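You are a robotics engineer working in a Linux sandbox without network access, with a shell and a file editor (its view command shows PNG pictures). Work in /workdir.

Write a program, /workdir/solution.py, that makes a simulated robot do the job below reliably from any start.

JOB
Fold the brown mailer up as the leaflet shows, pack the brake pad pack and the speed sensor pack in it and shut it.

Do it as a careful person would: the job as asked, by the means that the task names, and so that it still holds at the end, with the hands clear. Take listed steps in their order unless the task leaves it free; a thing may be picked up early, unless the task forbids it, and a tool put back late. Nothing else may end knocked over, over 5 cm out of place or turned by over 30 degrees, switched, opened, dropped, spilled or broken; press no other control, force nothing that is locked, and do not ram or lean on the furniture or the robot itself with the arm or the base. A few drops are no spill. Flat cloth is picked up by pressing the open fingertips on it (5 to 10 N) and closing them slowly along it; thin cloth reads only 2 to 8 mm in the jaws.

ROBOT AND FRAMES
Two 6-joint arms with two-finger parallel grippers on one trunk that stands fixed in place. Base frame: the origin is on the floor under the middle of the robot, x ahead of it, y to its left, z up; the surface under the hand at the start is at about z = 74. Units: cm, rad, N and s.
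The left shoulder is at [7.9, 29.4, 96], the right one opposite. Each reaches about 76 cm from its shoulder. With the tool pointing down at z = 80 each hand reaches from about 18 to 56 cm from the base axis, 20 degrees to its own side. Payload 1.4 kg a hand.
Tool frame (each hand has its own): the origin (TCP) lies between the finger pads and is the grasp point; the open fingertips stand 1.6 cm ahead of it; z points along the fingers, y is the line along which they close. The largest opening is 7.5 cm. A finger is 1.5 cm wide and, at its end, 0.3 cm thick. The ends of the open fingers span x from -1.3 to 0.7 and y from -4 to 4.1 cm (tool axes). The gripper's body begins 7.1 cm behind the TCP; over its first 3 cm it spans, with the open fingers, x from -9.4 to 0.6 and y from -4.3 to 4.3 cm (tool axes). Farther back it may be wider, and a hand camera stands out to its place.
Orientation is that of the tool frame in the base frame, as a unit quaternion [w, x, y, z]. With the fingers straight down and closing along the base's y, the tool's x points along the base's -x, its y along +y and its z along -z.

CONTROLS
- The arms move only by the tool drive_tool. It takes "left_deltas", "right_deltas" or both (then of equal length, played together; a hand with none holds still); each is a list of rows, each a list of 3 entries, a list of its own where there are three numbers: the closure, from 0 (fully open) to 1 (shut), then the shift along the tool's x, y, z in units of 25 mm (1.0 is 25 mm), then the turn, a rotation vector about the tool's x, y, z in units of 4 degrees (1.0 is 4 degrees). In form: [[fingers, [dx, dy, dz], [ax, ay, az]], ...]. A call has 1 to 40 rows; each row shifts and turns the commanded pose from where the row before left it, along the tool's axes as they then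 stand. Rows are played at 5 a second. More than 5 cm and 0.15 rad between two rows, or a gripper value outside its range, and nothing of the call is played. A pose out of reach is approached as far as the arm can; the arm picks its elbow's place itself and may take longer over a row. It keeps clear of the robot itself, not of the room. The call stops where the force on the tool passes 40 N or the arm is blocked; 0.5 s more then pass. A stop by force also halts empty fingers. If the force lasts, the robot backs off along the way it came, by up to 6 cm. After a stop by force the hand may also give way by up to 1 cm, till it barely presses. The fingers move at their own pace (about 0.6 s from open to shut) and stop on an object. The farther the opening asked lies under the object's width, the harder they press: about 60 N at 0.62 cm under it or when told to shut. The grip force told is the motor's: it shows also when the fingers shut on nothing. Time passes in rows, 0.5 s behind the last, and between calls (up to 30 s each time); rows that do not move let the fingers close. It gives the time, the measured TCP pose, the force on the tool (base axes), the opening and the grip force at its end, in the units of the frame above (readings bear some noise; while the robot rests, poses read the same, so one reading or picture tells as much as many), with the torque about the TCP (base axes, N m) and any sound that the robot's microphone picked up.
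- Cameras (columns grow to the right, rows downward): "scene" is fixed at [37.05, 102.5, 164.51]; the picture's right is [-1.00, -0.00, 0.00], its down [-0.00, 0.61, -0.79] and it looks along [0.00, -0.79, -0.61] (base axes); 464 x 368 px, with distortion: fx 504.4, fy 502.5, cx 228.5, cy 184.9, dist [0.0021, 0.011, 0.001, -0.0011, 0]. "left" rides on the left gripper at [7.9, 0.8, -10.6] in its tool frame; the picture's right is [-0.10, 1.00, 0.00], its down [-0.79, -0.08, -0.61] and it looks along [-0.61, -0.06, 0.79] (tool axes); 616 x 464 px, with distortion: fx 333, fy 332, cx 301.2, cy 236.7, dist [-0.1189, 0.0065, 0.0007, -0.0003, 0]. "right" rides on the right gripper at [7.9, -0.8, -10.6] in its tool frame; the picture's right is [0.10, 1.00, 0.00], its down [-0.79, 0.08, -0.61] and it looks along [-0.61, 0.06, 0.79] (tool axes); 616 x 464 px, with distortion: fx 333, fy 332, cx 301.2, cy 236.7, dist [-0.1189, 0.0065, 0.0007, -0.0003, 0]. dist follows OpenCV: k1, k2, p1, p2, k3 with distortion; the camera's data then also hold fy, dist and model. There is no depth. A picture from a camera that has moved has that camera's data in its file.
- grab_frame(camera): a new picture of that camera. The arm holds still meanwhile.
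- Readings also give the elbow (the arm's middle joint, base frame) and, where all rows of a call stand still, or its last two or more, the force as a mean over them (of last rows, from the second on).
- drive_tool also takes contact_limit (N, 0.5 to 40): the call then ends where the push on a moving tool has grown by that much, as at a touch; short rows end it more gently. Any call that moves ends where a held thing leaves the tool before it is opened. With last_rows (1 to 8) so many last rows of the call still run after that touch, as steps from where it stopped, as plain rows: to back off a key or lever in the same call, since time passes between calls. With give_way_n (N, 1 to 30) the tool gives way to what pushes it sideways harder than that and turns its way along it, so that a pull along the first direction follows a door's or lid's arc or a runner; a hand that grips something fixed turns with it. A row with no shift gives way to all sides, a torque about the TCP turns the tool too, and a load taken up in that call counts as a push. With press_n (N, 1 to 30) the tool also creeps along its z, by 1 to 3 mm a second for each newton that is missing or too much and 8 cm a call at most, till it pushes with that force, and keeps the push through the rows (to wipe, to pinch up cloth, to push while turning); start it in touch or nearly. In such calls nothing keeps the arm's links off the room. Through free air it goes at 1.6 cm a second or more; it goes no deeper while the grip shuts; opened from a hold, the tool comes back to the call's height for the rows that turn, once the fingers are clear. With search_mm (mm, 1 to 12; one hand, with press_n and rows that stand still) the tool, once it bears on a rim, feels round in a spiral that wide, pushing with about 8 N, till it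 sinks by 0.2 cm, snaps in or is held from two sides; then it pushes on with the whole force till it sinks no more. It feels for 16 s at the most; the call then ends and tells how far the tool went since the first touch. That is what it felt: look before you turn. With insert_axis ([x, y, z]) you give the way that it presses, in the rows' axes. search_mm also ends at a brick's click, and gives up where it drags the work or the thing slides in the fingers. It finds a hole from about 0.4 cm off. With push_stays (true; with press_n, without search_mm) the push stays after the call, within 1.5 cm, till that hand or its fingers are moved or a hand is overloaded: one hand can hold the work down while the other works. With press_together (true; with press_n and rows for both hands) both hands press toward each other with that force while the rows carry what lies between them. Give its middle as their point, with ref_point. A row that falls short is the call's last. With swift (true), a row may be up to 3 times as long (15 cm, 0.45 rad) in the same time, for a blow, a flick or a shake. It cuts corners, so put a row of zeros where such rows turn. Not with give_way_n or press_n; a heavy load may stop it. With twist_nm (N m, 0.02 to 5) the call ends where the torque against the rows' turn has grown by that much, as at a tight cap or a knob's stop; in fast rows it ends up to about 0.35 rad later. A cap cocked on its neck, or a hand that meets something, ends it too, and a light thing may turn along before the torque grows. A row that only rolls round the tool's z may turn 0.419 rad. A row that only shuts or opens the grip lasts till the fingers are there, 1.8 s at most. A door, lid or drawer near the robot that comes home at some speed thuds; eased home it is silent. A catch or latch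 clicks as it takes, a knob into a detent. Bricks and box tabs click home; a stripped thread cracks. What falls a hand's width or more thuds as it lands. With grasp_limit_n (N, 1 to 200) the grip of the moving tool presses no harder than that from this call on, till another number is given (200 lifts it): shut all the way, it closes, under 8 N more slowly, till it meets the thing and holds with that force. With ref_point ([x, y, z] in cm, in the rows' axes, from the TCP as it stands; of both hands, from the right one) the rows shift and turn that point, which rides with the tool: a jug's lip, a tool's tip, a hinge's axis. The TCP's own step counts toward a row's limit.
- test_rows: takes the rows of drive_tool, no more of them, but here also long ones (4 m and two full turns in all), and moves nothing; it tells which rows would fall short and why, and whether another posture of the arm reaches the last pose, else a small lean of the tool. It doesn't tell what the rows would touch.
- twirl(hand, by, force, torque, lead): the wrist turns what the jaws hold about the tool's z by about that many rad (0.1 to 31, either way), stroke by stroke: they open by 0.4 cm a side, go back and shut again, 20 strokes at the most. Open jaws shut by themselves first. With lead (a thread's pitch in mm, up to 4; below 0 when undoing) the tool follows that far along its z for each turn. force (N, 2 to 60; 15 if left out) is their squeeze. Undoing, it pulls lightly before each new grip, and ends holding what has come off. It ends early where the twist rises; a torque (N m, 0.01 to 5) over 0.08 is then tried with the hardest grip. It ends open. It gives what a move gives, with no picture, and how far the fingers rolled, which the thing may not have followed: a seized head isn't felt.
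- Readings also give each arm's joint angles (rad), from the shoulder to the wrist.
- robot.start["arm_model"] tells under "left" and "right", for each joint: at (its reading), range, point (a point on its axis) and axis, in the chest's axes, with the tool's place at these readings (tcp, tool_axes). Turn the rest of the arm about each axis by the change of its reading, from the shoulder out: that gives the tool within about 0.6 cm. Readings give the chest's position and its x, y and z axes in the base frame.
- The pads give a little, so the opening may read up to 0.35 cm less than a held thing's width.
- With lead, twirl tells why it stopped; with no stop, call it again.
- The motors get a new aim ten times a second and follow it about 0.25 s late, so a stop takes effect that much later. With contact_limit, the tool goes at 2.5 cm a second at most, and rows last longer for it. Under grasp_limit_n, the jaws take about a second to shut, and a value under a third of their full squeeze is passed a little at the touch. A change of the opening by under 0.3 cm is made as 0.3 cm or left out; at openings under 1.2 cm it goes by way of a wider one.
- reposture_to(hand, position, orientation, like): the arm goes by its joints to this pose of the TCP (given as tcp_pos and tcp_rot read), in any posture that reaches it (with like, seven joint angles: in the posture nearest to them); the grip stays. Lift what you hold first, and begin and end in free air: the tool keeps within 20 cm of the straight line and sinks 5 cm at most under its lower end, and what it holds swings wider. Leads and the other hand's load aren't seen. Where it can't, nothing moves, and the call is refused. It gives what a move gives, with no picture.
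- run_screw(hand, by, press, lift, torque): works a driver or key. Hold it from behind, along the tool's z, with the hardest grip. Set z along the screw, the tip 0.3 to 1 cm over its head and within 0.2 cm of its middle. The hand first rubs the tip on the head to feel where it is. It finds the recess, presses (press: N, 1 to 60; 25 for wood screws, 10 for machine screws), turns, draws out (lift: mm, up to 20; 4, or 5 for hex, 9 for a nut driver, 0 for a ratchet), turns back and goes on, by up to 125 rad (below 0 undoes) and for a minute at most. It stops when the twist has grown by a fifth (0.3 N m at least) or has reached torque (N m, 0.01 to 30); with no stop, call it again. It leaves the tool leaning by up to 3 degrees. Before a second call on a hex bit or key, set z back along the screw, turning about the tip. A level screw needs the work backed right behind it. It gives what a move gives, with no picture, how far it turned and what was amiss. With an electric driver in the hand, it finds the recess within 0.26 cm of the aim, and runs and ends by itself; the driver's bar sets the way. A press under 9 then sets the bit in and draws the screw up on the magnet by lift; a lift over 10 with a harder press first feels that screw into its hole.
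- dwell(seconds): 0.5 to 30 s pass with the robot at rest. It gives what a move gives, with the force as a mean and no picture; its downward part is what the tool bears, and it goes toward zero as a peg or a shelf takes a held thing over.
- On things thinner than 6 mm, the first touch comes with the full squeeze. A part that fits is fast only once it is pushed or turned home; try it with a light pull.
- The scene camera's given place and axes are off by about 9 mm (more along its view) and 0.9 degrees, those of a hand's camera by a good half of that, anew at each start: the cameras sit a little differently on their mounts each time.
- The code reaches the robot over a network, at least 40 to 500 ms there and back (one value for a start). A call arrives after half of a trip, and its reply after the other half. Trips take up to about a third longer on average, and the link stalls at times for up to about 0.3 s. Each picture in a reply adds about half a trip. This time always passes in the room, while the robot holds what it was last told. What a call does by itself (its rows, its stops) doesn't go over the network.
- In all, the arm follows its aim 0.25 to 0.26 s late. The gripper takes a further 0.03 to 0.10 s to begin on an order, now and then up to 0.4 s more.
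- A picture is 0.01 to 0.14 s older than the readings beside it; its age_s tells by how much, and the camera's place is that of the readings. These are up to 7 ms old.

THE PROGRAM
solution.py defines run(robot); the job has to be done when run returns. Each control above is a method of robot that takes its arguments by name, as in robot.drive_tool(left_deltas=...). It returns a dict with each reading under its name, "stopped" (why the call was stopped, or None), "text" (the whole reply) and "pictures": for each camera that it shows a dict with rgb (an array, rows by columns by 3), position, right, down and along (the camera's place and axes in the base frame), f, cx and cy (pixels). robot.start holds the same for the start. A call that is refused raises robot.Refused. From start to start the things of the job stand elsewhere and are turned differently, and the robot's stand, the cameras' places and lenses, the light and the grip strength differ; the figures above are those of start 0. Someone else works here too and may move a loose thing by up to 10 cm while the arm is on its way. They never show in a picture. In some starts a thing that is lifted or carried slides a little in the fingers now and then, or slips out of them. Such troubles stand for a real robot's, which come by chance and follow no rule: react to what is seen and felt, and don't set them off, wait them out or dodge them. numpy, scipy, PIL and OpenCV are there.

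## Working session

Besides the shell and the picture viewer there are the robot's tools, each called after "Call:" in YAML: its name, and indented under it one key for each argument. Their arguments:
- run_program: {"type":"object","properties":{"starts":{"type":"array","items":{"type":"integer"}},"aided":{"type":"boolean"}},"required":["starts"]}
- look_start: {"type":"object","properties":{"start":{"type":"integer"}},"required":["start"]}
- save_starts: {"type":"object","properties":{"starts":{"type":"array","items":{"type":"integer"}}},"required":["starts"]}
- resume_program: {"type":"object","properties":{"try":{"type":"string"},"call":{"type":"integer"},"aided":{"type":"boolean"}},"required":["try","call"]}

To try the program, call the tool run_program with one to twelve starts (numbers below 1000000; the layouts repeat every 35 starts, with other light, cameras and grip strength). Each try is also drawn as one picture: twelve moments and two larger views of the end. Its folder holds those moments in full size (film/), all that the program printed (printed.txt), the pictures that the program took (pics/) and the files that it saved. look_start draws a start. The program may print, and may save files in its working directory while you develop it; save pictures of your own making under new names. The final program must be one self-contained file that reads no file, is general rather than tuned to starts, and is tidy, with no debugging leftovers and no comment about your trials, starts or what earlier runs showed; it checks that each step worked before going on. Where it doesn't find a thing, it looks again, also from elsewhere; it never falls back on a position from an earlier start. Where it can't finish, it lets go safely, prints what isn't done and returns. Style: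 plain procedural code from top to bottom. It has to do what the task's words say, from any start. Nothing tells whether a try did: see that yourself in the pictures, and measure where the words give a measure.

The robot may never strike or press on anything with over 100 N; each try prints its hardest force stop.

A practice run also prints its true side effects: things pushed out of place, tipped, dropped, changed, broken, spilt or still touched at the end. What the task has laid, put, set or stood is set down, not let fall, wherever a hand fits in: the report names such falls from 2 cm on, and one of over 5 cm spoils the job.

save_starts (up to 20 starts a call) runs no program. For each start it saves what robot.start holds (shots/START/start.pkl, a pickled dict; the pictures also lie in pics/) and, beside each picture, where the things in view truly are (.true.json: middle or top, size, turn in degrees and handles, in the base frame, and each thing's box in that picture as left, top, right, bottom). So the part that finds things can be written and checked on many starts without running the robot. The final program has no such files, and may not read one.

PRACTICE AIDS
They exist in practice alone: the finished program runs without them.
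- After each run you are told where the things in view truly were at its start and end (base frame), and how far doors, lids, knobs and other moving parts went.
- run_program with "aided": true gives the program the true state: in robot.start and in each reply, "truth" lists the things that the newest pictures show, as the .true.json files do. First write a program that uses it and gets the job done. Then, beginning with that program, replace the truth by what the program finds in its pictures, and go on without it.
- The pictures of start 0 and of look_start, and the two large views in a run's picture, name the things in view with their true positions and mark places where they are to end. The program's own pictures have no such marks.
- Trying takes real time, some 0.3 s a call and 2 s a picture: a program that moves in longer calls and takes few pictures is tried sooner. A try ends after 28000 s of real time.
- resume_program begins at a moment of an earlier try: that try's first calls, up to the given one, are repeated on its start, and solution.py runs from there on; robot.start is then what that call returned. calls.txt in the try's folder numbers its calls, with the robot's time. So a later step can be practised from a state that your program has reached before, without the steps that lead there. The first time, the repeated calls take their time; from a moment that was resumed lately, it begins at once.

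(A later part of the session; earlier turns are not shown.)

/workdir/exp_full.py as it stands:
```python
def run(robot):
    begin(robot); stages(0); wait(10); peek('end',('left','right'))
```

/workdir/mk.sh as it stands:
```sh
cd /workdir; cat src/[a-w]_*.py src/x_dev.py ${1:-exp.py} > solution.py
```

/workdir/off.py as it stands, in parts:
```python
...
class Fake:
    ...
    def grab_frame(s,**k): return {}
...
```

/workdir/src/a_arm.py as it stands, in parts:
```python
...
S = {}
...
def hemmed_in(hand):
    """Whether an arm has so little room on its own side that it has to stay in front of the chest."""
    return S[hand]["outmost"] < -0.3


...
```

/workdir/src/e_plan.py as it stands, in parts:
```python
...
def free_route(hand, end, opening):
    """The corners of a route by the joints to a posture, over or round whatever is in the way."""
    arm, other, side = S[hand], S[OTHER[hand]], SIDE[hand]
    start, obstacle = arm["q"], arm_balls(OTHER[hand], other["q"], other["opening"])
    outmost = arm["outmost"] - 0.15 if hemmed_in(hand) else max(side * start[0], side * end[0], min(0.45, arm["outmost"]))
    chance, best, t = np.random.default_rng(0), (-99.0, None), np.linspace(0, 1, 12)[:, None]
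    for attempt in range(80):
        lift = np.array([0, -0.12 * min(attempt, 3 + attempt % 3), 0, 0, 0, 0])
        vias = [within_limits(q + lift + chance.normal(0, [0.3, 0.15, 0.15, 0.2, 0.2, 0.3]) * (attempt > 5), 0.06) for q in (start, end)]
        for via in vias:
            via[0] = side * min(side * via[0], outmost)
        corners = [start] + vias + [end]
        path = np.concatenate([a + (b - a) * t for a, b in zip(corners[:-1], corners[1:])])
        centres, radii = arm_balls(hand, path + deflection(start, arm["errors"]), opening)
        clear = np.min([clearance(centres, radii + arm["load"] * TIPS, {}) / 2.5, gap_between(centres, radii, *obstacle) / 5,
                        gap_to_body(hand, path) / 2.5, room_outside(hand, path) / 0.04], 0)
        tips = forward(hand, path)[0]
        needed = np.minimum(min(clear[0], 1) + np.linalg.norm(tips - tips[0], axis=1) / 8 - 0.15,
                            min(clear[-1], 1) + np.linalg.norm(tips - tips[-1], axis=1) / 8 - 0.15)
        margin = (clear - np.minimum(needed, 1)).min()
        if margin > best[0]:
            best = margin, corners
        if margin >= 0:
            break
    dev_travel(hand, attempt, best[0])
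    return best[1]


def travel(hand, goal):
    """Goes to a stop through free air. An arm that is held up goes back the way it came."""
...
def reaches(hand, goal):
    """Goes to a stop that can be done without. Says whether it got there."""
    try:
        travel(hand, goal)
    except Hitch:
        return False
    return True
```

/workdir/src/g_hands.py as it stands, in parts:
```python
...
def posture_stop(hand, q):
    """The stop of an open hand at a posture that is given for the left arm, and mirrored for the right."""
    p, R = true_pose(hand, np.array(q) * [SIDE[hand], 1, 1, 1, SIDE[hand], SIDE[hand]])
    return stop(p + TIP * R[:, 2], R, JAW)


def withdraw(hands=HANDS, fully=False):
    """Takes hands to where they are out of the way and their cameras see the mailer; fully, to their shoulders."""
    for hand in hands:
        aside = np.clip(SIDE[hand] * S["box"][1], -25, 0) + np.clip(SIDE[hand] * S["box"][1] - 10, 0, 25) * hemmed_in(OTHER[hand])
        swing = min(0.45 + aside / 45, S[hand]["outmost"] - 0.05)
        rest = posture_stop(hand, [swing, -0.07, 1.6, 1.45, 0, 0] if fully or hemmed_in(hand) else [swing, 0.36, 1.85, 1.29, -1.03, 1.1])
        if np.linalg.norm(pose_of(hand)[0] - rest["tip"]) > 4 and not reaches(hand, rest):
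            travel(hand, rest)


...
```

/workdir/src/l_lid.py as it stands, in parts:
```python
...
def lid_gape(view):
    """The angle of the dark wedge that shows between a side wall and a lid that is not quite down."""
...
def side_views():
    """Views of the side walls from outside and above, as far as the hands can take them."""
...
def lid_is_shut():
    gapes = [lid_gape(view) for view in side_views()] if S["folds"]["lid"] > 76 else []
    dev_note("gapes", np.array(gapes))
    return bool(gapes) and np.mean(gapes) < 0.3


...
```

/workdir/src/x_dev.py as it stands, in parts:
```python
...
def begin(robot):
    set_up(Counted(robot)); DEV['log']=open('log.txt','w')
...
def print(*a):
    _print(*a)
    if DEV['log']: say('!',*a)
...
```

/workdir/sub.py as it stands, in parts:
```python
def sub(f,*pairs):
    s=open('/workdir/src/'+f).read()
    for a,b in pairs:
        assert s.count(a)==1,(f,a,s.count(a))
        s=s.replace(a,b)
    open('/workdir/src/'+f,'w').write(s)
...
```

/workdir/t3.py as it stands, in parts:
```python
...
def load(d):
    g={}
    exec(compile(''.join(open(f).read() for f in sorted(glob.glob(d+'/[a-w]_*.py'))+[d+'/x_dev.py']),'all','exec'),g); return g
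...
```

View /workdir/runs/149_start13/film.png

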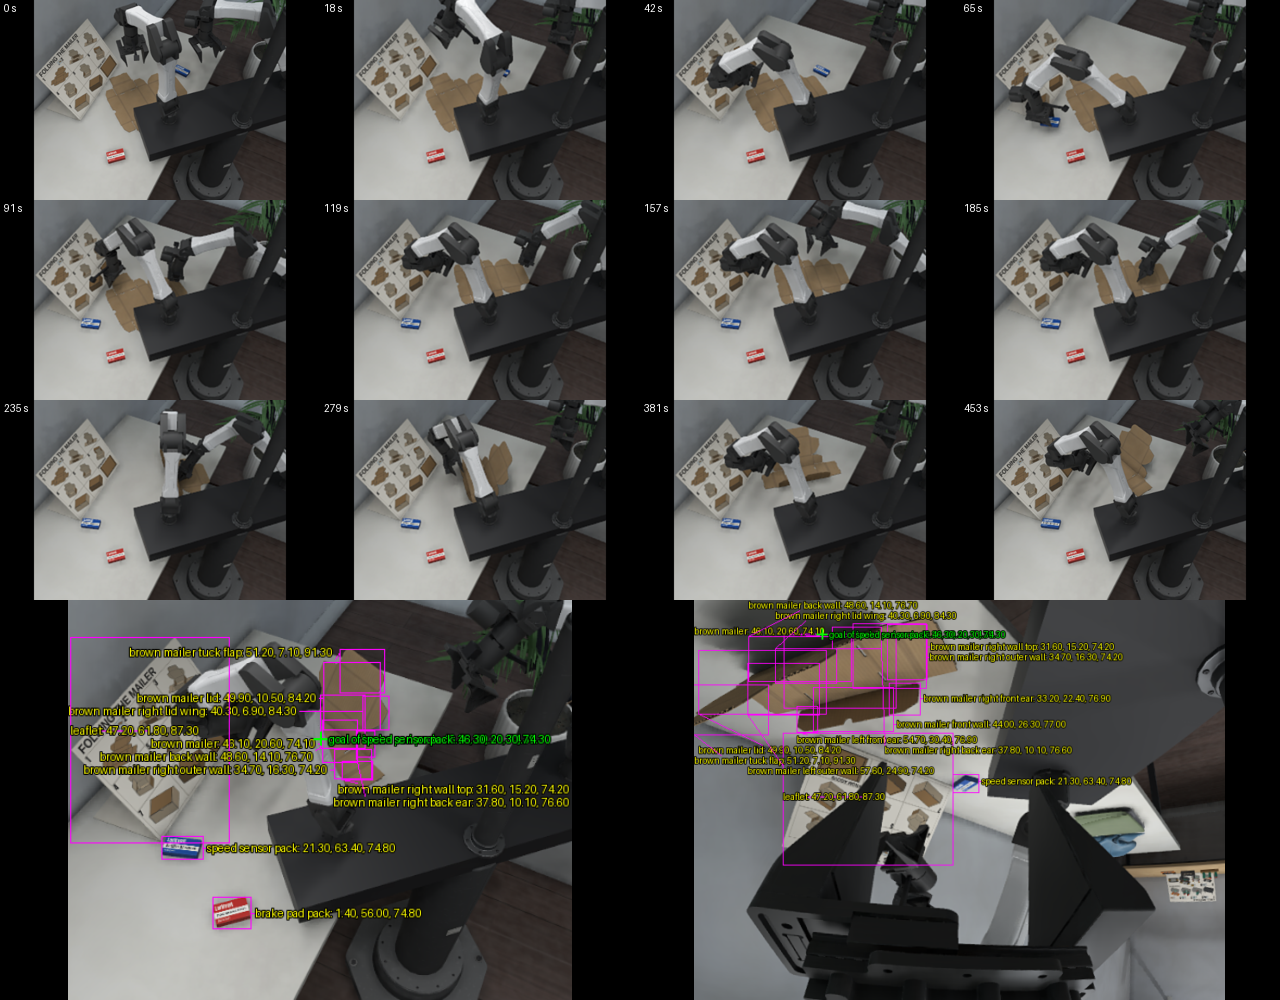

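```bash
cd /workdir && cat > t.py <<'E'
exec(open('/workdir/sub.py').read())
sub('e_plan.py',('arm["outmost"] - 0.15 if hemmed_in','arm["outmost"] - 0.27 if hemmed_in'))
sub('g_hands.py',('S[hand]["outmost"] - 0.05)','S[hand]["outmost"] - 0.27 * hemmed_in(hand))'))
sub('l_lid.py',('''    gapes = [lid_gape(view) for view in side_views()] if S["folds"]["lid"] > 76 else []
''','''    folds = S["folds"]
    gapes = [lid_gape(view) for view in side_views()] if folds["lid"] > 76 else []
    S["folds"] = folds
'''))
E
python3 t.py; cat > exp_palm.py <<'E'
def run(robot):
    begin(robot); views=[]
    def high(hand, swing, roll, pitch, q1=0.0, q2=1.68):
        return posture_stop(hand,[swing,q1,q2,np.pi-q1-q2-pitch*np.cos(roll),pitch*np.sin(roll),roll])
    for h in ('right','left'): travel(h,high(h,-1.07 if h=='right' else -.3,0,0))
    out=[]
    def take(h,*a):
        if reaches(h,high(h,*a)):
            p=S['robot'].grab_frame(camera=h)['pictures'][h]; out.append(p)
    for a in ((-.3,-1.2,.8),(-.7,-.8,.8),(-.7,-.5,1.0,.3,1.3),(-1.1,-.3,.9),(-.3,-1.3,1.1,.5,1.0),(-1.,-.4,1.2,.3,1.9),(0,-1.4,1.1,.2,2.)): take('left',*a)
    travel('left',high('left',.3,0,0))
    for a in ((-1.1,1.2,.8),(-1.4,1.4,.9),(-1.4,1.5,1.2,.3,1.9),(-1.2,1.5,1.1,.6,1.2),(-1.5,1.6,1.0,.5,1.0)): take('right',*a)
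    pickle.dump(out,open('palm.pkl','wb'))
E
sh mk.sh exp_palm.py
```

```text
(no output)
```

Call:
run_program:
  starts: [13]

```text
start 13: the program ran to its end; ended at 51 s after 27 calls; force stops 0; side effects: none; picture: runs/150_start13/film.png
truly, at the start (base frame, cm): brown mailer middle [27.2, 40.3, 74.1], turned -170.0 degrees; brake pad pack middle [1.4, 56.0, 74.8], turned -91.0 degrees; brown mailer inside top [27.3, 39.9, 74.3], turned -170.0 degrees; speed sensor pack middle [40.5, 9.7, 74.8], turned -143.0 degrees; brown mailer back wall middle [28.7, 31.8, 74.1], turned to -0.0 degrees (shut 90.0, open 0.0); brown mailer tuck flap middle [31.6, 15.7, 74.1], turned to -0.0 degrees (shut 90.0, open 0.0); brown mailer left back ear middle [40.0, 34.0, 74.1], turned to 0.0 degrees (shut 90.0, open 0.0); brown mailer left outer wall middle [39.3, 42.4, 74.1], turned to -0.0 degrees (shut 90.0, open 0.0); brown mailer left wall top middle [42.5, 43.0, 74.1], turned to 0.0 degrees (shut 90.0, open 0.0); brown mailer front wall middle [25.8, 48.7, 74.1], turned to 0.0 degrees (shut 90.0, open 0.0); brown mailer lid middle [30.2, 23.6, 74.1], turned to -0.0 degrees (shut 90.0, open 0.0); brown mailer left front ear middle [37.1, 50.5, 74.1], turned to -0.0 degrees (shut 90.0, open 0.0); brown mailer left lid wing middle [40.4, 25.3, 74.1], turned to 0.0 degrees (shut 90.0, open 0.0); brown mailer left inner wall middle [45.6, 43.5, 74.1], turned to 0.0 degrees (shut 90.0, open 0.0); brown mailer right back ear middle [17.4, 30.0, 74.1], turned to 0.0 degrees (shut 90.0, open 0.0); brown mailer right outer wall middle [15.2, 38.1, 74.1], turned to -0.0 degrees (shut 90.0, open 0.0)
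truly, at the end (base frame, cm): brown mailer middle [27.2, 40.3, 74.1], turned -170.0 degrees; brake pad pack middle [1.4, 56.0, 74.8], turned -91.0 degrees; brown mailer inside top [27.3, 39.9, 74.3], turned -170.0 degrees; speed sensor pack middle [40.5, 9.7, 74.8], turned -143.0 degrees; brown mailer back wall middle [28.7, 31.8, 74.1], turned to -0.0 degrees (shut 90.0, open 0.0); brown mailer front wall middle [25.8, 48.7, 74.1], turned to 0.0 degrees (shut 90.0, open 0.0); brown mailer right outer wall middle [15.2, 38.1, 74.1], turned to -0.0 degrees (shut 90.0, open 0.0); brown mailer left back ear middle [40.0, 34.0, 74.1], turned to 0.0 degrees (shut 90.0, open 0.0); brown mailer left outer wall middle [39.3, 42.4, 74.1], turned to -0.0 degrees (shut 90.0, open 0.0); brown mailer lid middle [30.2, 23.6, 74.1], turned to -0.0 degrees (shut 90.0, open 0.0); brown mailer left wall top middle [42.5, 43.0, 74.1], turned to 0.0 degrees (shut 90.0, open 0.0); brown mailer right front ear middle [14.5, 46.6, 74.1], turned to -0.0 degrees (shut 90.0, open 0.0); brown mailer left front ear middle [37.1, 50.5, 74.1], turned to -0.0 degrees (shut 90.0, open 0.0); brown mailer left lid wing middle [40.4, 25.3, 74.1], turned to 0.0 degrees (shut 90.0, open 0.0); brown mailer left inner wall middle [45.6, 43.5, 74.1], turned to 0.0 degrees (shut 90.0, open 0.0); brown mailer tuck flap middle [31.6, 15.7, 74.1], turned to -0.0 degrees (shut 90.0, open 0.0)
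truly, parts that move: brown mailer back wall turns from 90 (shut) to 0 (open) degrees: -0 at the start, -0 to -0 on the way, -0 at the end; brown mailer tuck flap turns from 90 (shut) to 0 (open) degrees: -0 at the start, -0 to -0 on the way, -0 at the end; brown mailer left back ear turns from 90 (shut) to 0 (open) degrees: 0 at the start, 0 to 0 on the way, 0 at the end; brown mailer left outer wall turns from 90 (shut) to 0 (open) degrees: -0 at the start, -0 to -0 on the way, -0 at the end; brown mailer left wall top turns from 90 (shut) to 0 (open) degrees: 0 at the start, 0 to 0 on the way, 0 at the end; brown mailer front wall turns from 90 (shut) to 0 (open) degrees: 0 at the start, 0 to 0 on the way, 0 at the end; brown mailer lid turns from 90 (shut) to 0 (open) degrees: -0 at the start, -0 to -0 on the way, -0 at the end; brown mailer left front ear turns from 90 (shut) to 0 (open) degrees: -0 at the start, -0 to -0 on the way, -0 at the end
```

```bash
cd /workdir && cat > t.py <<'E'
import pickle,numpy as np,cv2
P=pickle.load(open('runs/150_start13/palm.pkl','rb'))
ims=[cv2.resize(np.asarray(p['rgb'])[::-1,::-1,::-1],(385,290),interpolation=cv2.INTER_AREA) for p in P]
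for p in P: print(np.round(p['position']),np.round(p['along'],2))
while len(ims)%4: ims.append(0*ims[0])
cv2.imwrite('v/a.png',np.vstack([np.hstack(ims[i:i+4]) for i in range(0,len(ims),4)]))
E
python3 t.py; sed -n '/^def arm_balls/,/^def /p' src/d_model.py
```

```text
[ 35.  26. 105.] [-0.09 -0.99 -0.13]
[ 32.  17. 107.] [-0.13 -0.98 -0.16]
[ 38.   5. 108.] [ 0.14 -0.99  0.06]
[ 47.  18. 106.] [-0.24 -0.96  0.16]
[40. 30. 92.] [-0.   -0.98  0.18]
[ 15.  -3. 106.] [ 0.98 -0.15 -0.11]
[  8.  -3. 105.] [ 1.   -0.01 -0.02]
[13.  3. 90.] [ 0.96 -0.09  0.28]
[21.  9. 97.] [ 0.95 -0.25  0.18]
[  7.  11. 106.] [ 0.99 -0.06  0.09]
def arm_balls(hand, q, opening):
    """The balls of an arm, in the base frame, for any number of postures; the fingers' come first."""
    p, R = forward(hand, q)
    fingers = FINGER + [0, opening / 2, 0, 0]
    own = np.r_[fingers, fingers * [1, -1, 1, 1], BODY]
    centres = p[..., None, :] + own[:, :3] @ np.swapaxes(R, -1, -2)
    shoulder, elbow, knuckle, wrist = links(hand, q)
    hinge = about(2, q[..., 0])[..., 1]
    crook = elbow + 0.24 * np.cross(knuckle - elbow, hinge)
    chain = [wrist, wrist + 0.7 * np.cross(wrist - knuckle, hinge), elbow, (elbow + shoulder) / 2, 0.75 * elbow + 0.25 * shoulder]
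    chain += [knuckle + (crook - knuckle) * t for t in (0, 0.2, 0.4, 0.6, 0.8, 1)]
    return np.concatenate([centres, np.stack(chain, -2)], -2), np.r_[own[:, 3], [3.7] * len(chain)]
```

View /workdir/v/a.png

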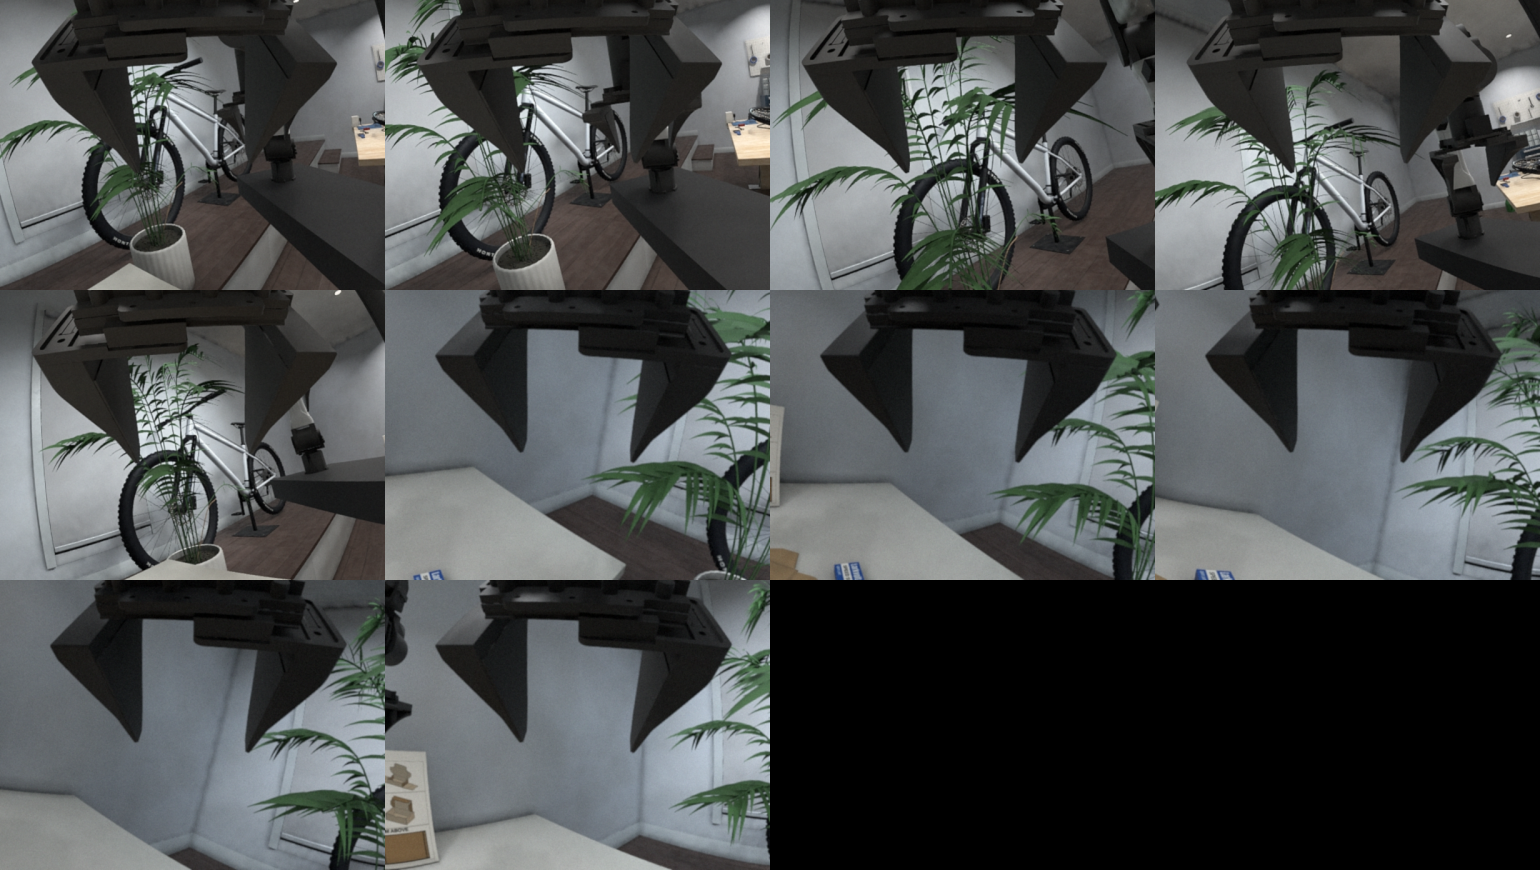

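```bash
cd /workdir && sh mk.sh exp_full.py; cat > st.sh <<'E'
# usage: st.sh RUNGLOB : notable lines
for d in runs/$1; do echo "== $d"; grep -E "STOP|  at |travel|miss [lr]|LOST|!|^t[0-9]+ home|bump|gapes|GAVE" $d/log.txt | grep -v "left the tool" | grep -v "more room" | cut -c1-${2:-150} | head -${3:-40}; done
E
```

```text
(no output)
```

Call:
run_program:
  starts: [48,61,68]
  aided: true

```text
start 48: the program ran to its end; ended at 1022 s after 558 calls; force stops 0; side effects: none; picture: runs/151_start48/film.png
truly, at the start (base frame, cm): brown mailer middle [27.2, 40.3, 74.1], turned -170.0 degrees; brown mailer inside top [27.3, 39.9, 74.3], turned -170.0 degrees; speed sensor pack middle [40.5, 9.7, 74.8], turned -143.0 degrees; brown mailer left outer wall middle [39.3, 42.4, 74.1], turned to -0.0 degrees (shut 90.0, open 0.0); brown mailer left front ear middle [37.1, 50.5, 74.1], turned to -0.0 degrees (shut 90.0, open 0.0); brown mailer left wall top middle [42.5, 43.0, 74.1], turned to 0.0 degrees (shut 90.0, open 0.0); brown mailer front wall middle [25.8, 48.7, 74.1], turned to 0.0 degrees (shut 90.0, open 0.0); brown mailer left back ear middle [40.0, 34.0, 74.1], turned to 0.0 degrees (shut 90.0, open 0.0); brown mailer left inner wall middle [45.6, 43.5, 74.1], turned to 0.0 degrees (shut 90.0, open 0.0); brown mailer back wall middle [28.7, 31.8, 74.1], turned to -0.0 degrees (shut 90.0, open 0.0); leaflet middle [47.2, 61.8, 87.3], turned -40.0 degrees; brown mailer tuck flap middle [31.6, 15.7, 74.1], turned to -0.0 degrees (shut 90.0, open 0.0); brown mailer right outer wall middle [15.2, 38.1, 74.1], turned to -0.0 degrees (shut 90.0, open 0.0); brown mailer right front ear middle [14.5, 46.6, 74.1], turned to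 -0.0 degrees (shut 90.0, open 0.0); brown mailer left lid wing middle [40.4, 25.3, 74.1], turned to 0.0 degrees (shut 90.0, open 0.0); brown mailer lid middle [30.2, 23.6, 74.1], turned to -0.0 degrees (shut 90.0, open 0.0)
truly, at the end (base frame, cm): brown mailer middle [35.2, 17.0, 74.5], turned -177.0 degrees; brake pad pack middle [1.4, 56.0, 74.8], turned -91.0 degrees; brown mailer inside top [35.2, 16.6, 74.7], turned -177.0 degrees; speed sensor pack middle [21.1, 63.2, 74.8], turned -115.0 degrees; brown mailer front wall middle [34.7, 25.2, 76.2], turned to 23.8 degrees (shut 90.0, open 0.0); brown mailer left front ear middle [46.2, 25.7, 76.2], turned to 0.0 degrees (shut 90.0, open 0.0); brown mailer right front ear middle [23.3, 24.5, 76.2], turned to 0.0 degrees (shut 90.0, open 0.0); brown mailer left outer wall middle [47.4, 17.6, 74.6], turned to 0.9 degrees (shut 90.0, open 0.0); brown mailer right lid wing middle [25.7, -0.5, 74.7], turned to 0.3 degrees (shut 90.0, open 0.0); brown mailer left wall top middle [50.6, 17.8, 74.6], turned to -0.1 degrees (shut 90.0, open 0.0); brown mailer left inner wall middle [53.8, 17.9, 74.7], turned to -0.1 degrees (shut 90.0, open 0.0); brown mailer tuck flap middle [36.5, -7.9, 75.1], turned to 0.0 degrees (shut 90.0, open 0.0); leaflet middle [47.2, 61.8, 87.3], turned -40.0 degrees; brown mailer right outer wall middle [22.9, 16.3, 74.6], turned to 0.9 degrees (shut 90.0, open 0.0); brown mailer right back ear middle [24.1, 8.0, 74.3], turned to 0.4 degrees (shut 90.0, open 0.0); brown mailer lid middle [36.0, 0.1, 74.7], turned to 0.0 degrees (shut 90.0, open 0.0)
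truly, parts that move: brown mailer left outer wall turns from 90 (shut) to 0 (open) degrees: -0 at the start, -0 to 1.7 on the way, 0.9 at the end; brown mailer left front ear turns from 90 (shut) to 0 (open) degrees: -0 at the start, -0 to 0.1 on the way, 0 at the end; brown mailer left wall top turns from 90 (shut) to 0 (open) degrees: 0 at the start, -0.1 to 0 on the way, -0.1 at the end; brown mailer front wall turns from 90 (shut) to 0 (open) degrees: 0 at the start, -0.1 to 43.8 on the way, 23.8 at the end; brown mailer left back ear turns from 90 (shut) to 0 (open) degrees: 0 at the start, 0 to 0.2 on the way, 0.2 at the end; brown mailer left inner wall turns from 90 (shut) to 0 (open) degrees: 0 at the start, -0.1 to 0 on the way, -0.1 at the end; brown mailer back wall turns from 90 (shut) to 0 (open) degrees: -0 at the start, -0 to 31.2 on the way, 6.5 at the end; brown mailer tuck flap turns from 90 (shut) to 0 (open) degrees: -0 at the start, -0 to 0.1 on the way, 0 at the end
raise the front and back walls: the mailer is not where it was
raise the front and back walls: the front wall's edge does not come up
raise the front and back walls: the front wall's edge does not come up
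raise the front and back walls: the front wall's edge does not come up
raise the front and back walls: the front wall's edge does not come up
raise the front and back walls: the front wall's edge does not come up
GAVE UP could not raise the front and back walls

start 61: the program crashed; ended at 555 s after 301 calls; force stops 1, the hardest at 40 N; side effects: mailer right inner is still touched; mailer front is still touched; picture: runs/151_start61/film.png
truly, at the start (base frame, cm): brown mailer middle [29.2, 34.9, 74.1], turned 25.0 degrees; brown mailer inside top [29.0, 35.3, 74.3], turned 25.0 degrees; speed sensor pack middle [57.5, 17.6, 74.8], turned 101.0 degrees; brown mailer front wall middle [32.8, 27.2, 74.1], turned to 0.0 degrees (shut 90.0, open 0.0); brown mailer back wall middle [25.5, 42.6, 74.1], turned to -0.0 degrees (shut 90.0, open 0.0); brown mailer right outer wall middle [40.2, 40.2, 74.1], turned to -0.0 degrees (shut 90.0, open 0.0); brown mailer right front ear middle [43.2, 32.2, 74.1], turned to -0.0 degrees (shut 90.0, open 0.0); brown mailer left outer wall middle [18.1, 29.6, 74.1], turned to -0.0 degrees (shut 90.0, open 0.0); brown mailer left front ear middle [22.4, 22.4, 74.1], turned to -0.0 degrees (shut 90.0, open 0.0); brown mailer right back ear middle [35.9, 47.4, 74.1], turned to 0.0 degrees (shut 90.0, open 0.0); brown mailer right wall top middle [43.2, 41.5, 74.1], turned to 0.0 degrees (shut 90.0, open 0.0); brown mailer left back ear middle [15.2, 37.6, 74.1], turned to 0.0 degrees (shut 90.0, open 0.0); brown mailer left wall top middle [15.2, 28.2, 74.1], turned to 0.0 degrees (shut 90.0, open 0.0); brown mailer right inner wall middle [46.0, 42.9, 74.1], turned to 0.0 degrees (shut 90.0, open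 0.0); brown mailer lid middle [21.9, 50.2, 74.1], turned to -0.0 degrees (shut 90.0, open 0.0); brown mailer left inner wall middle [12.3, 26.9, 74.1], turned to 0.0 degrees (shut 90.0, open 0.0)
truly, at the end (base frame, cm): brown mailer middle [38.0, 2.5, 80.4], turned 174.0 degrees; brown mailer inside top [38.0, 2.4, 80.0], turned 174.0 degrees; speed sensor pack middle [12.7, 65.1, 74.8], turned 79.0 degrees; brown mailer front wall middle [36.9, 0.5, 88.6], turned to -5.4 degrees (shut 90.0, open 0.0); brown mailer right front ear middle [25.6, 1.7, 87.4], turned to 0.0 degrees (shut 90.0, open 0.0); brown mailer back wall middle [38.4, 1.1, 74.7], turned to 99.1 degrees (shut 90.0, open 0.0); brown mailer left front ear middle [48.3, -0.7, 89.7], turned to 0.1 degrees (shut 90.0, open 0.0); brown mailer right outer wall middle [25.8, 3.7, 79.2], turned to 1.2 degrees (shut 90.0, open 0.0); brown mailer lid middle [37.6, -7.2, 73.7], turned to 0.3 degrees (shut 90.0, open 0.0); brown mailer left outer wall middle [50.1, 1.3, 81.6], turned to -0.8 degrees (shut 90.0, open 0.0); brown mailer right back ear middle [27.0, 2.4, 73.6], turned to 0.3 degrees (shut 90.0, open 0.0); brown mailer right wall top middle [22.6, 4.0, 78.9], turned to -0.0 degrees (shut 90.0, open 0.0); brown mailer right lid wing middle [27.4, -6.2, 72.7], turned to 0.3 degrees (shut 90.0, open 0.0); brown mailer left back ear middle [49.8, 0.0, 75.8], turned to 1.0 degrees (shut 90.0, open 0.0); brown mailer left wall top middle [53.3, 1.0, 81.9], turned to 0.3 degrees (shut 90.0, open 0.0); brown mailer left lid wing middle [47.8, -8.4, 74.7], turned to 0.8 degrees (shut 90.0, open 0.0)
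truly, parts that move: brown mailer front wall turns from 90 (shut) to 0 (open) degrees: 0 at the start, -17.4 to 14.7 on the way, -5.4 at the end; brown mailer back wall turns from 90 (shut) to 0 (open) degrees: -0 at the start, -0.1 to 116.6 on the way, 99.1 at the end; brown mailer right outer wall turns from 90 (shut) to 0 (open) degrees: -0 at the start, -1.2 to 2.5 on the way, 1.2 at the end; brown mailer right front ear turns from 90 (shut) to 0 (open) degrees: -0 at the start, -0 to -0 on the way, 0 at the end; brown mailer left outer wall turns from 90 (shut) to 0 (open) degrees: -0 at the start, -1.9 to 2 on the way, -0.8 at the end; brown mailer left front ear turns from 90 (shut) to 0 (open) degrees: -0 at the start, -0 to 0.1 on the way, 0.1 at the end; brown mailer right back ear turns from 90 (shut) to 0 (open) degrees: 0 at the start, 0 to 1.3 on the way, 0.3 at the end; brown mailer right wall top turns from 90 (shut) to 0 (open) degrees: 0 at the start, -0.3 to 0 on the way, -0 at the end
set the speed sensor pack aside: the left hand was held up
raise the front and back walls: the right arm was stopped on its way
raise the front and back walls: the right arm was stopped on its way
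raise the front and back walls: the left hand was held up
GAVE UP the left arm was stopped on its way
Traceback (most recent call last):
  File "solution.py", line 2388, in run
    begin(robot); stages(0); wait(10); peek('end',('left','right'))
                  ~~~~~~^^^
  File "solution.py", line 2381, in stages
    withdraw()
    ~~~~~~~~^^
  File "solution.py", line 1125, in withdraw
    travel(hand, rest)
    ~~~~~~^^^^^^^^^^^^
  File "solution.py", line 723, in travel
    raise Hitch("the %s arm was stopped on its way" % hand)
<run_path>.Hitch: the left arm was stopped on its way

start 68: the program ran to its end; ended at 1833 s after 928 calls; force stops 0; side effects: none; picture: runs/151_start68/film.png
truly, at the start (base frame, cm): brown mailer middle [26.2, 26.5, 74.1], turned -27.0 degrees; brake pad pack middle [23.5, 59.7, 74.8], turned 145.0 degrees; brown mailer inside top [26.3, 26.9, 74.3], turned -27.0 degrees; speed sensor pack middle [51.4, 31.3, 74.8], turned 0.0 degrees; brown mailer lid middle [33.8, 41.7, 74.1], turned to -0.0 degrees (shut 90.0, open 0.0); brown mailer back wall middle [30.0, 34.2, 74.1], turned to -0.0 degrees (shut 90.0, open 0.0); brown mailer left lid wing middle [24.7, 46.4, 74.1], turned to 0.0 degrees (shut 90.0, open 0.0); brown mailer tuck flap middle [37.5, 48.8, 74.1], turned to -0.0 degrees (shut 90.0, open 0.0); brown mailer left back ear middle [19.7, 39.2, 74.1], turned to 0.0 degrees (shut 90.0, open 0.0); brown mailer right lid wing middle [43.1, 37.1, 74.1], turned to 0.0 degrees (shut 90.0, open 0.0); brown mailer right back ear middle [40.2, 28.9, 74.1], turned to 0.0 degrees (shut 90.0, open 0.0); brown mailer right front ear middle [32.6, 13.8, 74.1], turned to -0.0 degrees (shut 90.0,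 open 0.0); brown mailer left outer wall middle [15.2, 32.1, 74.1], turned to -0.0 degrees (shut 90.0, open 0.0); brown mailer front wall middle [22.3, 18.9, 74.1], turned to 0.0 degrees (shut 90.0, open 0.0); brown mailer right outer wall middle [37.1, 21.0, 74.1], turned to -0.0 degrees (shut 90.0, open 0.0); leaflet middle [51.6, 62.0, 87.3], turned -52.0 degrees
truly, at the end (base frame, cm): brown mailer middle [37.9, 26.7, 74.1], turned -125.0 degrees; brown mailer left wall top middle [43.1, 34.0, 80.0], turned to 81.5 degrees (shut 90.0, open 0.0); brown mailer left lid wing middle [42.6, 33.3, 77.6], turned to 93.0 degrees (shut 90.0, open 0.0); brown mailer lid middle [37.9, 26.7, 79.8], turned to 91.0 degrees (shut 90.0, open 0.0); brown mailer left inner wall middle [42.9, 33.7, 77.2], turned to 97.7 degrees (shut 90.0, open 0.0); brown mailer left outer wall middle [43.3, 34.3, 77.1], turned to 89.6 degrees (shut 90.0, open 0.0); brown mailer front wall middle [33.2, 30.0, 77.0], turned to 89.4 degrees (shut 90.0, open 0.0); brown mailer back wall middle [42.4, 23.4, 77.1], turned to 91.0 degrees (shut 90.0, open 0.0); brown mailer right wall top middle [32.6, 19.3, 80.0], turned to 81.8 degrees (shut 90.0, open 0.0); brown mailer right inner wall middle [32.8, 19.6, 77.2], turned to 97.4 degrees (shut 90.0, open 0.0); brown mailer right outer wall middle [32.4, 19.1, 77.1], turned to 89.6 degrees (shut 90.0, open 0.0); leaflet middle [52.0, 62.2, 87.3], turned -52.0 degrees
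truly, parts that move: brown mailer lid turns from 90 (shut) to 0 (open) degrees: -0 at the start, -3.4 to 91.5 on the way, 91 at the end; brown mailer back wall turns from 90 (shut) to 0 (open) degrees: -0 at the start, -0.1 to 135.2 on the way, 91 at the end; brown mailer left lid wing turns from 90 (shut) to 0 (open) degrees: 0 at the start, -0.1 to 164.3 on the way, 93 at the end; brown mailer tuck flap turns from 90 (shut) to 0 (open) degrees: -0 at the start, -0 to 142.3 on the way, 88.5 at the end; brown mailer left back ear turns from 90 (shut) to 0 (open) degrees: 0 at the start, 0 to 158.6 on the way, 89.5 at the end; brown mailer right lid wing turns from 90 (shut) to 0 (open) degrees: 0 at the start, 0 to 162.7 on the way, 92.8 at the end; brown mailer right back ear turns from 90 (shut) to 0 (open) degrees: 0 at the start, -0.1 to 172 on the way, 89.5 at the end; brown mailer right front ear turns from 90 (shut) to 0 (open) degrees: -0 at the start, -26.6 to 172 on the way, 89.5 at the end
raise the front and back walls: the mailer is not where it was
fold the back ear: the hands need more room for this
fold the front ear: the hands need more room for this
fold the back ear: the hands need more room for this
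raise a side wall: the hands need more room for this
lock a side wall: the hands need more room for this
pack the brake pad pack: the pack is not where it was
crease the tuck: the hands need more room for this
fold a wing: the hands need more room for this
fold a wing: the hands need more room for this
```

```bash
cd /workdir && ls && sh st.sh "151_*" 200 60
```

```text
cal0.pkl
cal10.pkl
cal_off.py
err0.pkl
err0.py
err1.py
exp.py
exp_a.py
exp_full.py
exp_lift.py
exp_palm.py
final.py
fit0.py
hs.py
hs2.py
kin.py
kp.py
last.sh
lg.sh
lib0.py
maps
mapv.py
mk.sh
mos.py
ob.py
off.py
old
ov.py
ov2.py
pics
pr.sh
runs
shots
sm.py
solution.py
src
st.sh
start0
sub.py
t.py
t2.py
t3.py
t4.py
tips0.py
tips1.py
top.py
tr.py
trc.py
v
== runs/151_start48
t25  pack brake LOST ([1.4, 56.0, 74.8], -91.0)
t208 STOP row 13 (right hand): the arm was blocked (hand on something outside) 
t208   at right [34.2 14.7 74.5] [2.8 8.7 0.5] q [ 0.9  0.9  1.6  0.1  0.3 -1.6] F [-0.1  0.2  3.7] want [  0.   0. -20.] commanded pose is now the measured one
t211 STOP row 9 (right hand): the arm was blocked (hand on something outside) 
t211   at right [33.9 14.5 74.6] [3.1 8.9 0.6] q [ 0.9  0.9  1.6  0.1  0.3 -1.6] F [ 0.4 -0.8  3.8] want [  0.   0. -20.] ommanded pose is now the measured one
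t214 STOP row 9 (right hand): the arm was blocked (hand on something outside) 
t214   at right [33.8 14.6 74.6] [3.2 8.9 0.6] q [ 0.9  0.9  1.6  0.1  0.3 -1.6] F [ 0.6 -0.6  3.5] want [  0.   0. -20.] ommanded pose is now the measured one
t304  obs149 lr 0.36 LOST [  36.7   19.4 -180.3] err[-0.  -0.4 -2.6] back=18/10 front=1/26 base=18/0 
t304 ! raise the front and back walls: the mailer is not where it was
t435 ! raise the front and back walls: the front wall's edge does not come up
t578 ! raise the front and back walls: the front wall's edge does not come up
t712 ! raise the front and back walls: the front wall's edge does not come up
t852 ! raise the front and back walls: the front wall's edge does not come up
t989 ! raise the front and back walls: the front wall's edge does not come up
t1009 GAVE UP could not raise the front and back walls
t1009 ! GAVE UP could not raise the front and back walls
== runs/151_start61
t33  pack brake LOST ([0.6, 47.2, 74.8], 32.0)
t78  pack brake LOST ([0.6, 47.2, 74.8], 32.0)
t136 ! set the speed sensor pack aside: the left hand was held up
t146  pack speed LOST ([13.1, 66.0, 74.8], 79.0)
t411 STOP row 23 (left hand): the force on the tool passed its limit at 40 N (the reading 
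t411   at left [35.4 18.  87.3] [ 3.5  5.2 13.3] q [-0.3  0.1  2.1  0.6 -0.   0.2] F [-0.3 -1.3  2.2] want [ -0.5  -4.5 -14.8] adings are from after the stop); the commanded pose is now the measured o
t418 travel right 79 -1.67
t419 STOP  ['proached as far as the arm can: row 2 (row 2: the arm would meet the other arm; short by 2.9 cm and 0.035 rad)']
t419   at right [33.5 14.2 82.2] [4.9 9.3 8.2] q [ 0.8  1.   0.9  1.   0.5 -0.9] F [10.5  9.9 -1.6] want [0. 0. 0.] 
t420 travel right 79 -1.67
t422 STOP  ['proached as far as the arm can: row 3 (row 3: the arm would meet the other arm; short by 2.3 cm and 0.017 rad)']
t422   at right [33.7 13.3 82.2] [ 4.6 10.1  8.2] q [ 0.8  1.1  0.9  1.   0.4 -0.9] F [ 0.9 -1.  -4.6] want [0. 0. 0.] 
t423 ! raise the front and back walls: the right arm was stopped on its way
t471 STOP  ['proached as far as the arm can: row 1 (row 1: the arm would meet the other arm; short by 2.9 cm and 0.035 rad)']
t471   at right [35.2  5.8 74.9] [2.8 9.2 0.9] q [ 0.7  0.8  1.6  0.5  0.2 -1.3] F [ 6.5  5.6 -1.9] want [0. 0. 0.] 
t471 travel right 79 -1.53
t473 STOP  ['proached as far as the arm can: row 1 (row 1: the arm would meet the other arm; short by 2.2 cm and 0.122 rad)']
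t473   at right [35.2  5.8 74.9] [2.8 9.2 0.9] q [ 0.7  0.8  1.6  0.5  0.2 -1.2] F [ 6.8  6.  -3.3] want [0. 0. 0.] 
t473 travel right 79 -1.53
t475 STOP  ['proached as far as the arm can: row 1 (row 1: the arm would meet the other arm; short by 1.8 cm and 0.122 rad)']
t475   at right [35.3  5.7 75. ] [2.7 9.3 1. ] q [ 0.7  0.8  1.6  0.5  0.2 -1.2] F [ 6.2  6.2 -3.3] want [0. 0. 0.] 
t475 ! raise the front and back walls: the right arm was stopped on its way
t491 travel right 79 -0.03
t532 travel right 79 -0.84
t541 STOP  ['proached as far as the arm can: row 4 (row 4: the arm would meet the other arm; short by 0.4 cm and 0.017 rad)']
t541   at right [ 18.  -10.8 103.4] [19.4 21.5 29.4] q [ 1.1 -0.1  1.6  1.5 -0.   0. ] F [-0.8 -2.5  5. ] want [0. 0. 0.] 
t541 ! raise the front and back walls: the left hand was held up
t542 STOP  ['proached as far as the arm can: row 1 (row 1: the arm would meet the other arm; short by 3.0 cm and 0.105 rad)']
t542   at right [ 18.1 -11.  103.4] [19.3 21.6 29.4] q [ 1.1 -0.1  1.6  1.5 -0.   0. ] F [ 0.6 -2.7  4.5] want [0. 0. 0.] 
t544 STOP  ['proached as far as the arm can: row 1 (row 1: the arm would meet the other arm; short by 3.1 cm and 0.087 rad)']
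t544   at right [ 18.3 -10.6 103.4] [19.1 21.3 29.4] q [ 1.1 -0.1  1.6  1.5 -0.   0. ] F [-0.5 -1.3  3. ] want [0. 0. 0.] 
t544 travel left 79 -0.70
t545 STOP  ['proached as far as the arm can: row 1 (row 1: the arm would meet the other arm; short by 3.2 cm and 0.105 rad)']
t545   at right [ 18.3 -10.6 103.4] [19.1 21.3 29.4] q [ 1.1 -0.1  1.6  1.5 -0.   0. ] F [ 0.5 -1.3  3.5] want [0. 0. 0.] 
t546 STOP  ['proached as far as the arm can: row 1 (row 1: the arm would meet the other arm; short by 2.1 cm and 0.087 rad)']
t546   at right [ 18.3 -10.6 103.4] [19.1 21.3 29.4] q [ 1.1 -0.1  1.6  1.5 -0.   0. ] F [-0.6 -1.4  3.6] want [0. 0. 0.] 
t546 travel left 79 -0.70
t547 STOP  ['proached as far as the arm can: row 1 (row 1: the arm would meet the other arm; short by 3.1 cm and 0.105 rad)']
t547   at right [ 18.3 -10.6 103.4] [19.1 21.3 29.4] q [ 1.1 -0.1  1.6  1.5 -0.   0. ] F [ 0.  -1.3  3.1] want [0. 0. 0.] 
t548 STOP  ['proached as far as the arm can: row 1 (row 1: the arm would meet the other arm; short by 2.0 cm and 0.087 rad)']
t548   at right [ 18.3 -10.6 103.4] [19.1 21.3 29.4] q [ 1.1 -0.1  1.6  1.5 -0.   0. ] F [-0.3 -1.7  3. ] want [0. 0. 0.] 
t548 GAVE UP the left arm was stopped on its way
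t548 ! GAVE UP the left arm was stopped on its way
t549 STOP  ['proached as far as the arm can: row 1 (row 1: the arm would meet the other arm; short by 3.2 cm and 0.122 rad)']
t549   at right [ 18.3 -10.6 103.4] [19.1 21.3 29.4] q [ 1.1 -0.1  1.6  1.5 -0.   0. ] F [-0.1 -1.8  2.7] want [0. 0. 0.] 
t551 STOP  ['proached as far as the arm can: row 1 (row 1: the arm would meet the other arm; short by 3.3 cm and 0.087 rad)']
t551   at right [ 18.3 -10.6 103.4] [19.1 21.3 29.4] q [ 1.1 -0.1  1.6  1.5 -0.   0. ] F [-1.6 -2.2  3.3] want [0. 0. 0.] 
t551 travel left 79 -0.70
t552 STOP  ['proached as far as the arm can: row 1 (row 1: the arm would meet the other arm; short by 3.2 cm and 0.105 rad)']
t552   at right [ 18.3 -10.6 103.4] [19.1 21.3 29.4] q [ 1.1 -0.1  1.6  1.5 -0.   0. ] F [ 0.6 -1.9  2.2] want [0. 0. 0.] 
t553 STOP  ['pproached as far as the arm can: row 1 (row 1: the arm would meet the other arm; short by 1.8 cm and 0.07 rad)']
t553   at right [ 18.3 -10.6 103.4] [19.1 21.3 29.4] q [ 1.1 -0.1  1.6  1.5 -0.   0. ] F [ 0.1 -1.5  3. ] want [0. 0. 0.] 
t553 travel left 79 -0.70
t554 STOP  ['proached as far as the arm can: row 1 (row 1: the arm would meet the other arm; short by 3.2 cm and 0.105 rad)']
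t554   at right [ 18.3 -10.6 103.4] [19.1 21.3 29.4] q [ 1.1 -0.1  1.6  1.5 -0.   0. ] F [ 0.2 -1.3  3.2] want [0. 0. 0.] 
t555 STOP  ['pproached as far as the arm can: row 1 (row 1: the arm would meet the other arm; short by 1.8 cm and 0.07 rad)']
t555   at right [ 18.3 -10.6 103.4] [19.1 21.3 29.4] q [ 1.1 -0.1  1.6  1.5 -0.   0. ] F [-0.1 -1.6  4.3] want [0. 0. 0.] 
== runs/151_start68
t48 miss l 1.32 [  7.   7. -10. -42.   1.   6.] [ 1. 61. 48. 76. -0. -3.]
t305  obs135 l 0.60 LOST [  39.5   19.7 -187.6] err[-0.  -0.3 -0.2]  
t305 ! raise the front and back walls: the mailer is not where it was
t313 STOP  ["r as the arm can: row 1 (row 1: the arm can't take that pose from this posture; short by 0.0 cm and 0.052 rad)"]
t313   at right [34.  12.3 75.4] [4.5 8.1 1.4] q [ 0.8  0.8  1.8  0.1  0.3 -1.5] F [1.9 1.4 0.9] want [0. 0. 0.] 
t326 miss r 2.49 [ -34.  103. -159.   81.   15.    7.] [ 63. -10. 101.  79.  -1.  -0.]
t333 miss r 3.01 [ 35.  -2. -98.  84.  -0.  10.] [ 45.  41. 108.   7.  17. -89.]
t390 travel right 79 -0.65
t513 home [  46.   22. -160.] 0.6364310580944078
t687 home [  48.   20. -116.] 0.49393484101562796
t799 home [ 41.  16. -68.] 0.6369405961125786
t953 home [  41.   24. -105.] 0.8828394557830337
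t1173 home [ 40.5  21.  -97. ] 0.7436141540931324
t1319  pack brake LOST ([8.3, 70.9, 74.8], 169.0)
t1319 ! pack the brake pad pack: the pack is not where it was
t1329  pack brake LOST ([8.3, 70.9, 74.8], 169.0)
t1416 home [ 38.5  18.  -89. ] 0.6775177220141442
t1519 home [ 38.5  18.  -81. ] 0.704801608848743
t1519 travel left 79 -0.17
t1533 miss l 1.33 [ -9. -15. -27.  56. -36.   3.] [-34.  28. 107.  53.   9. -51.]
t1625 home [  38.5   26.  -125. ] 0.6121546307458648
t1728 gapes []
t1822 gapes [-3.3 -3.6]
```

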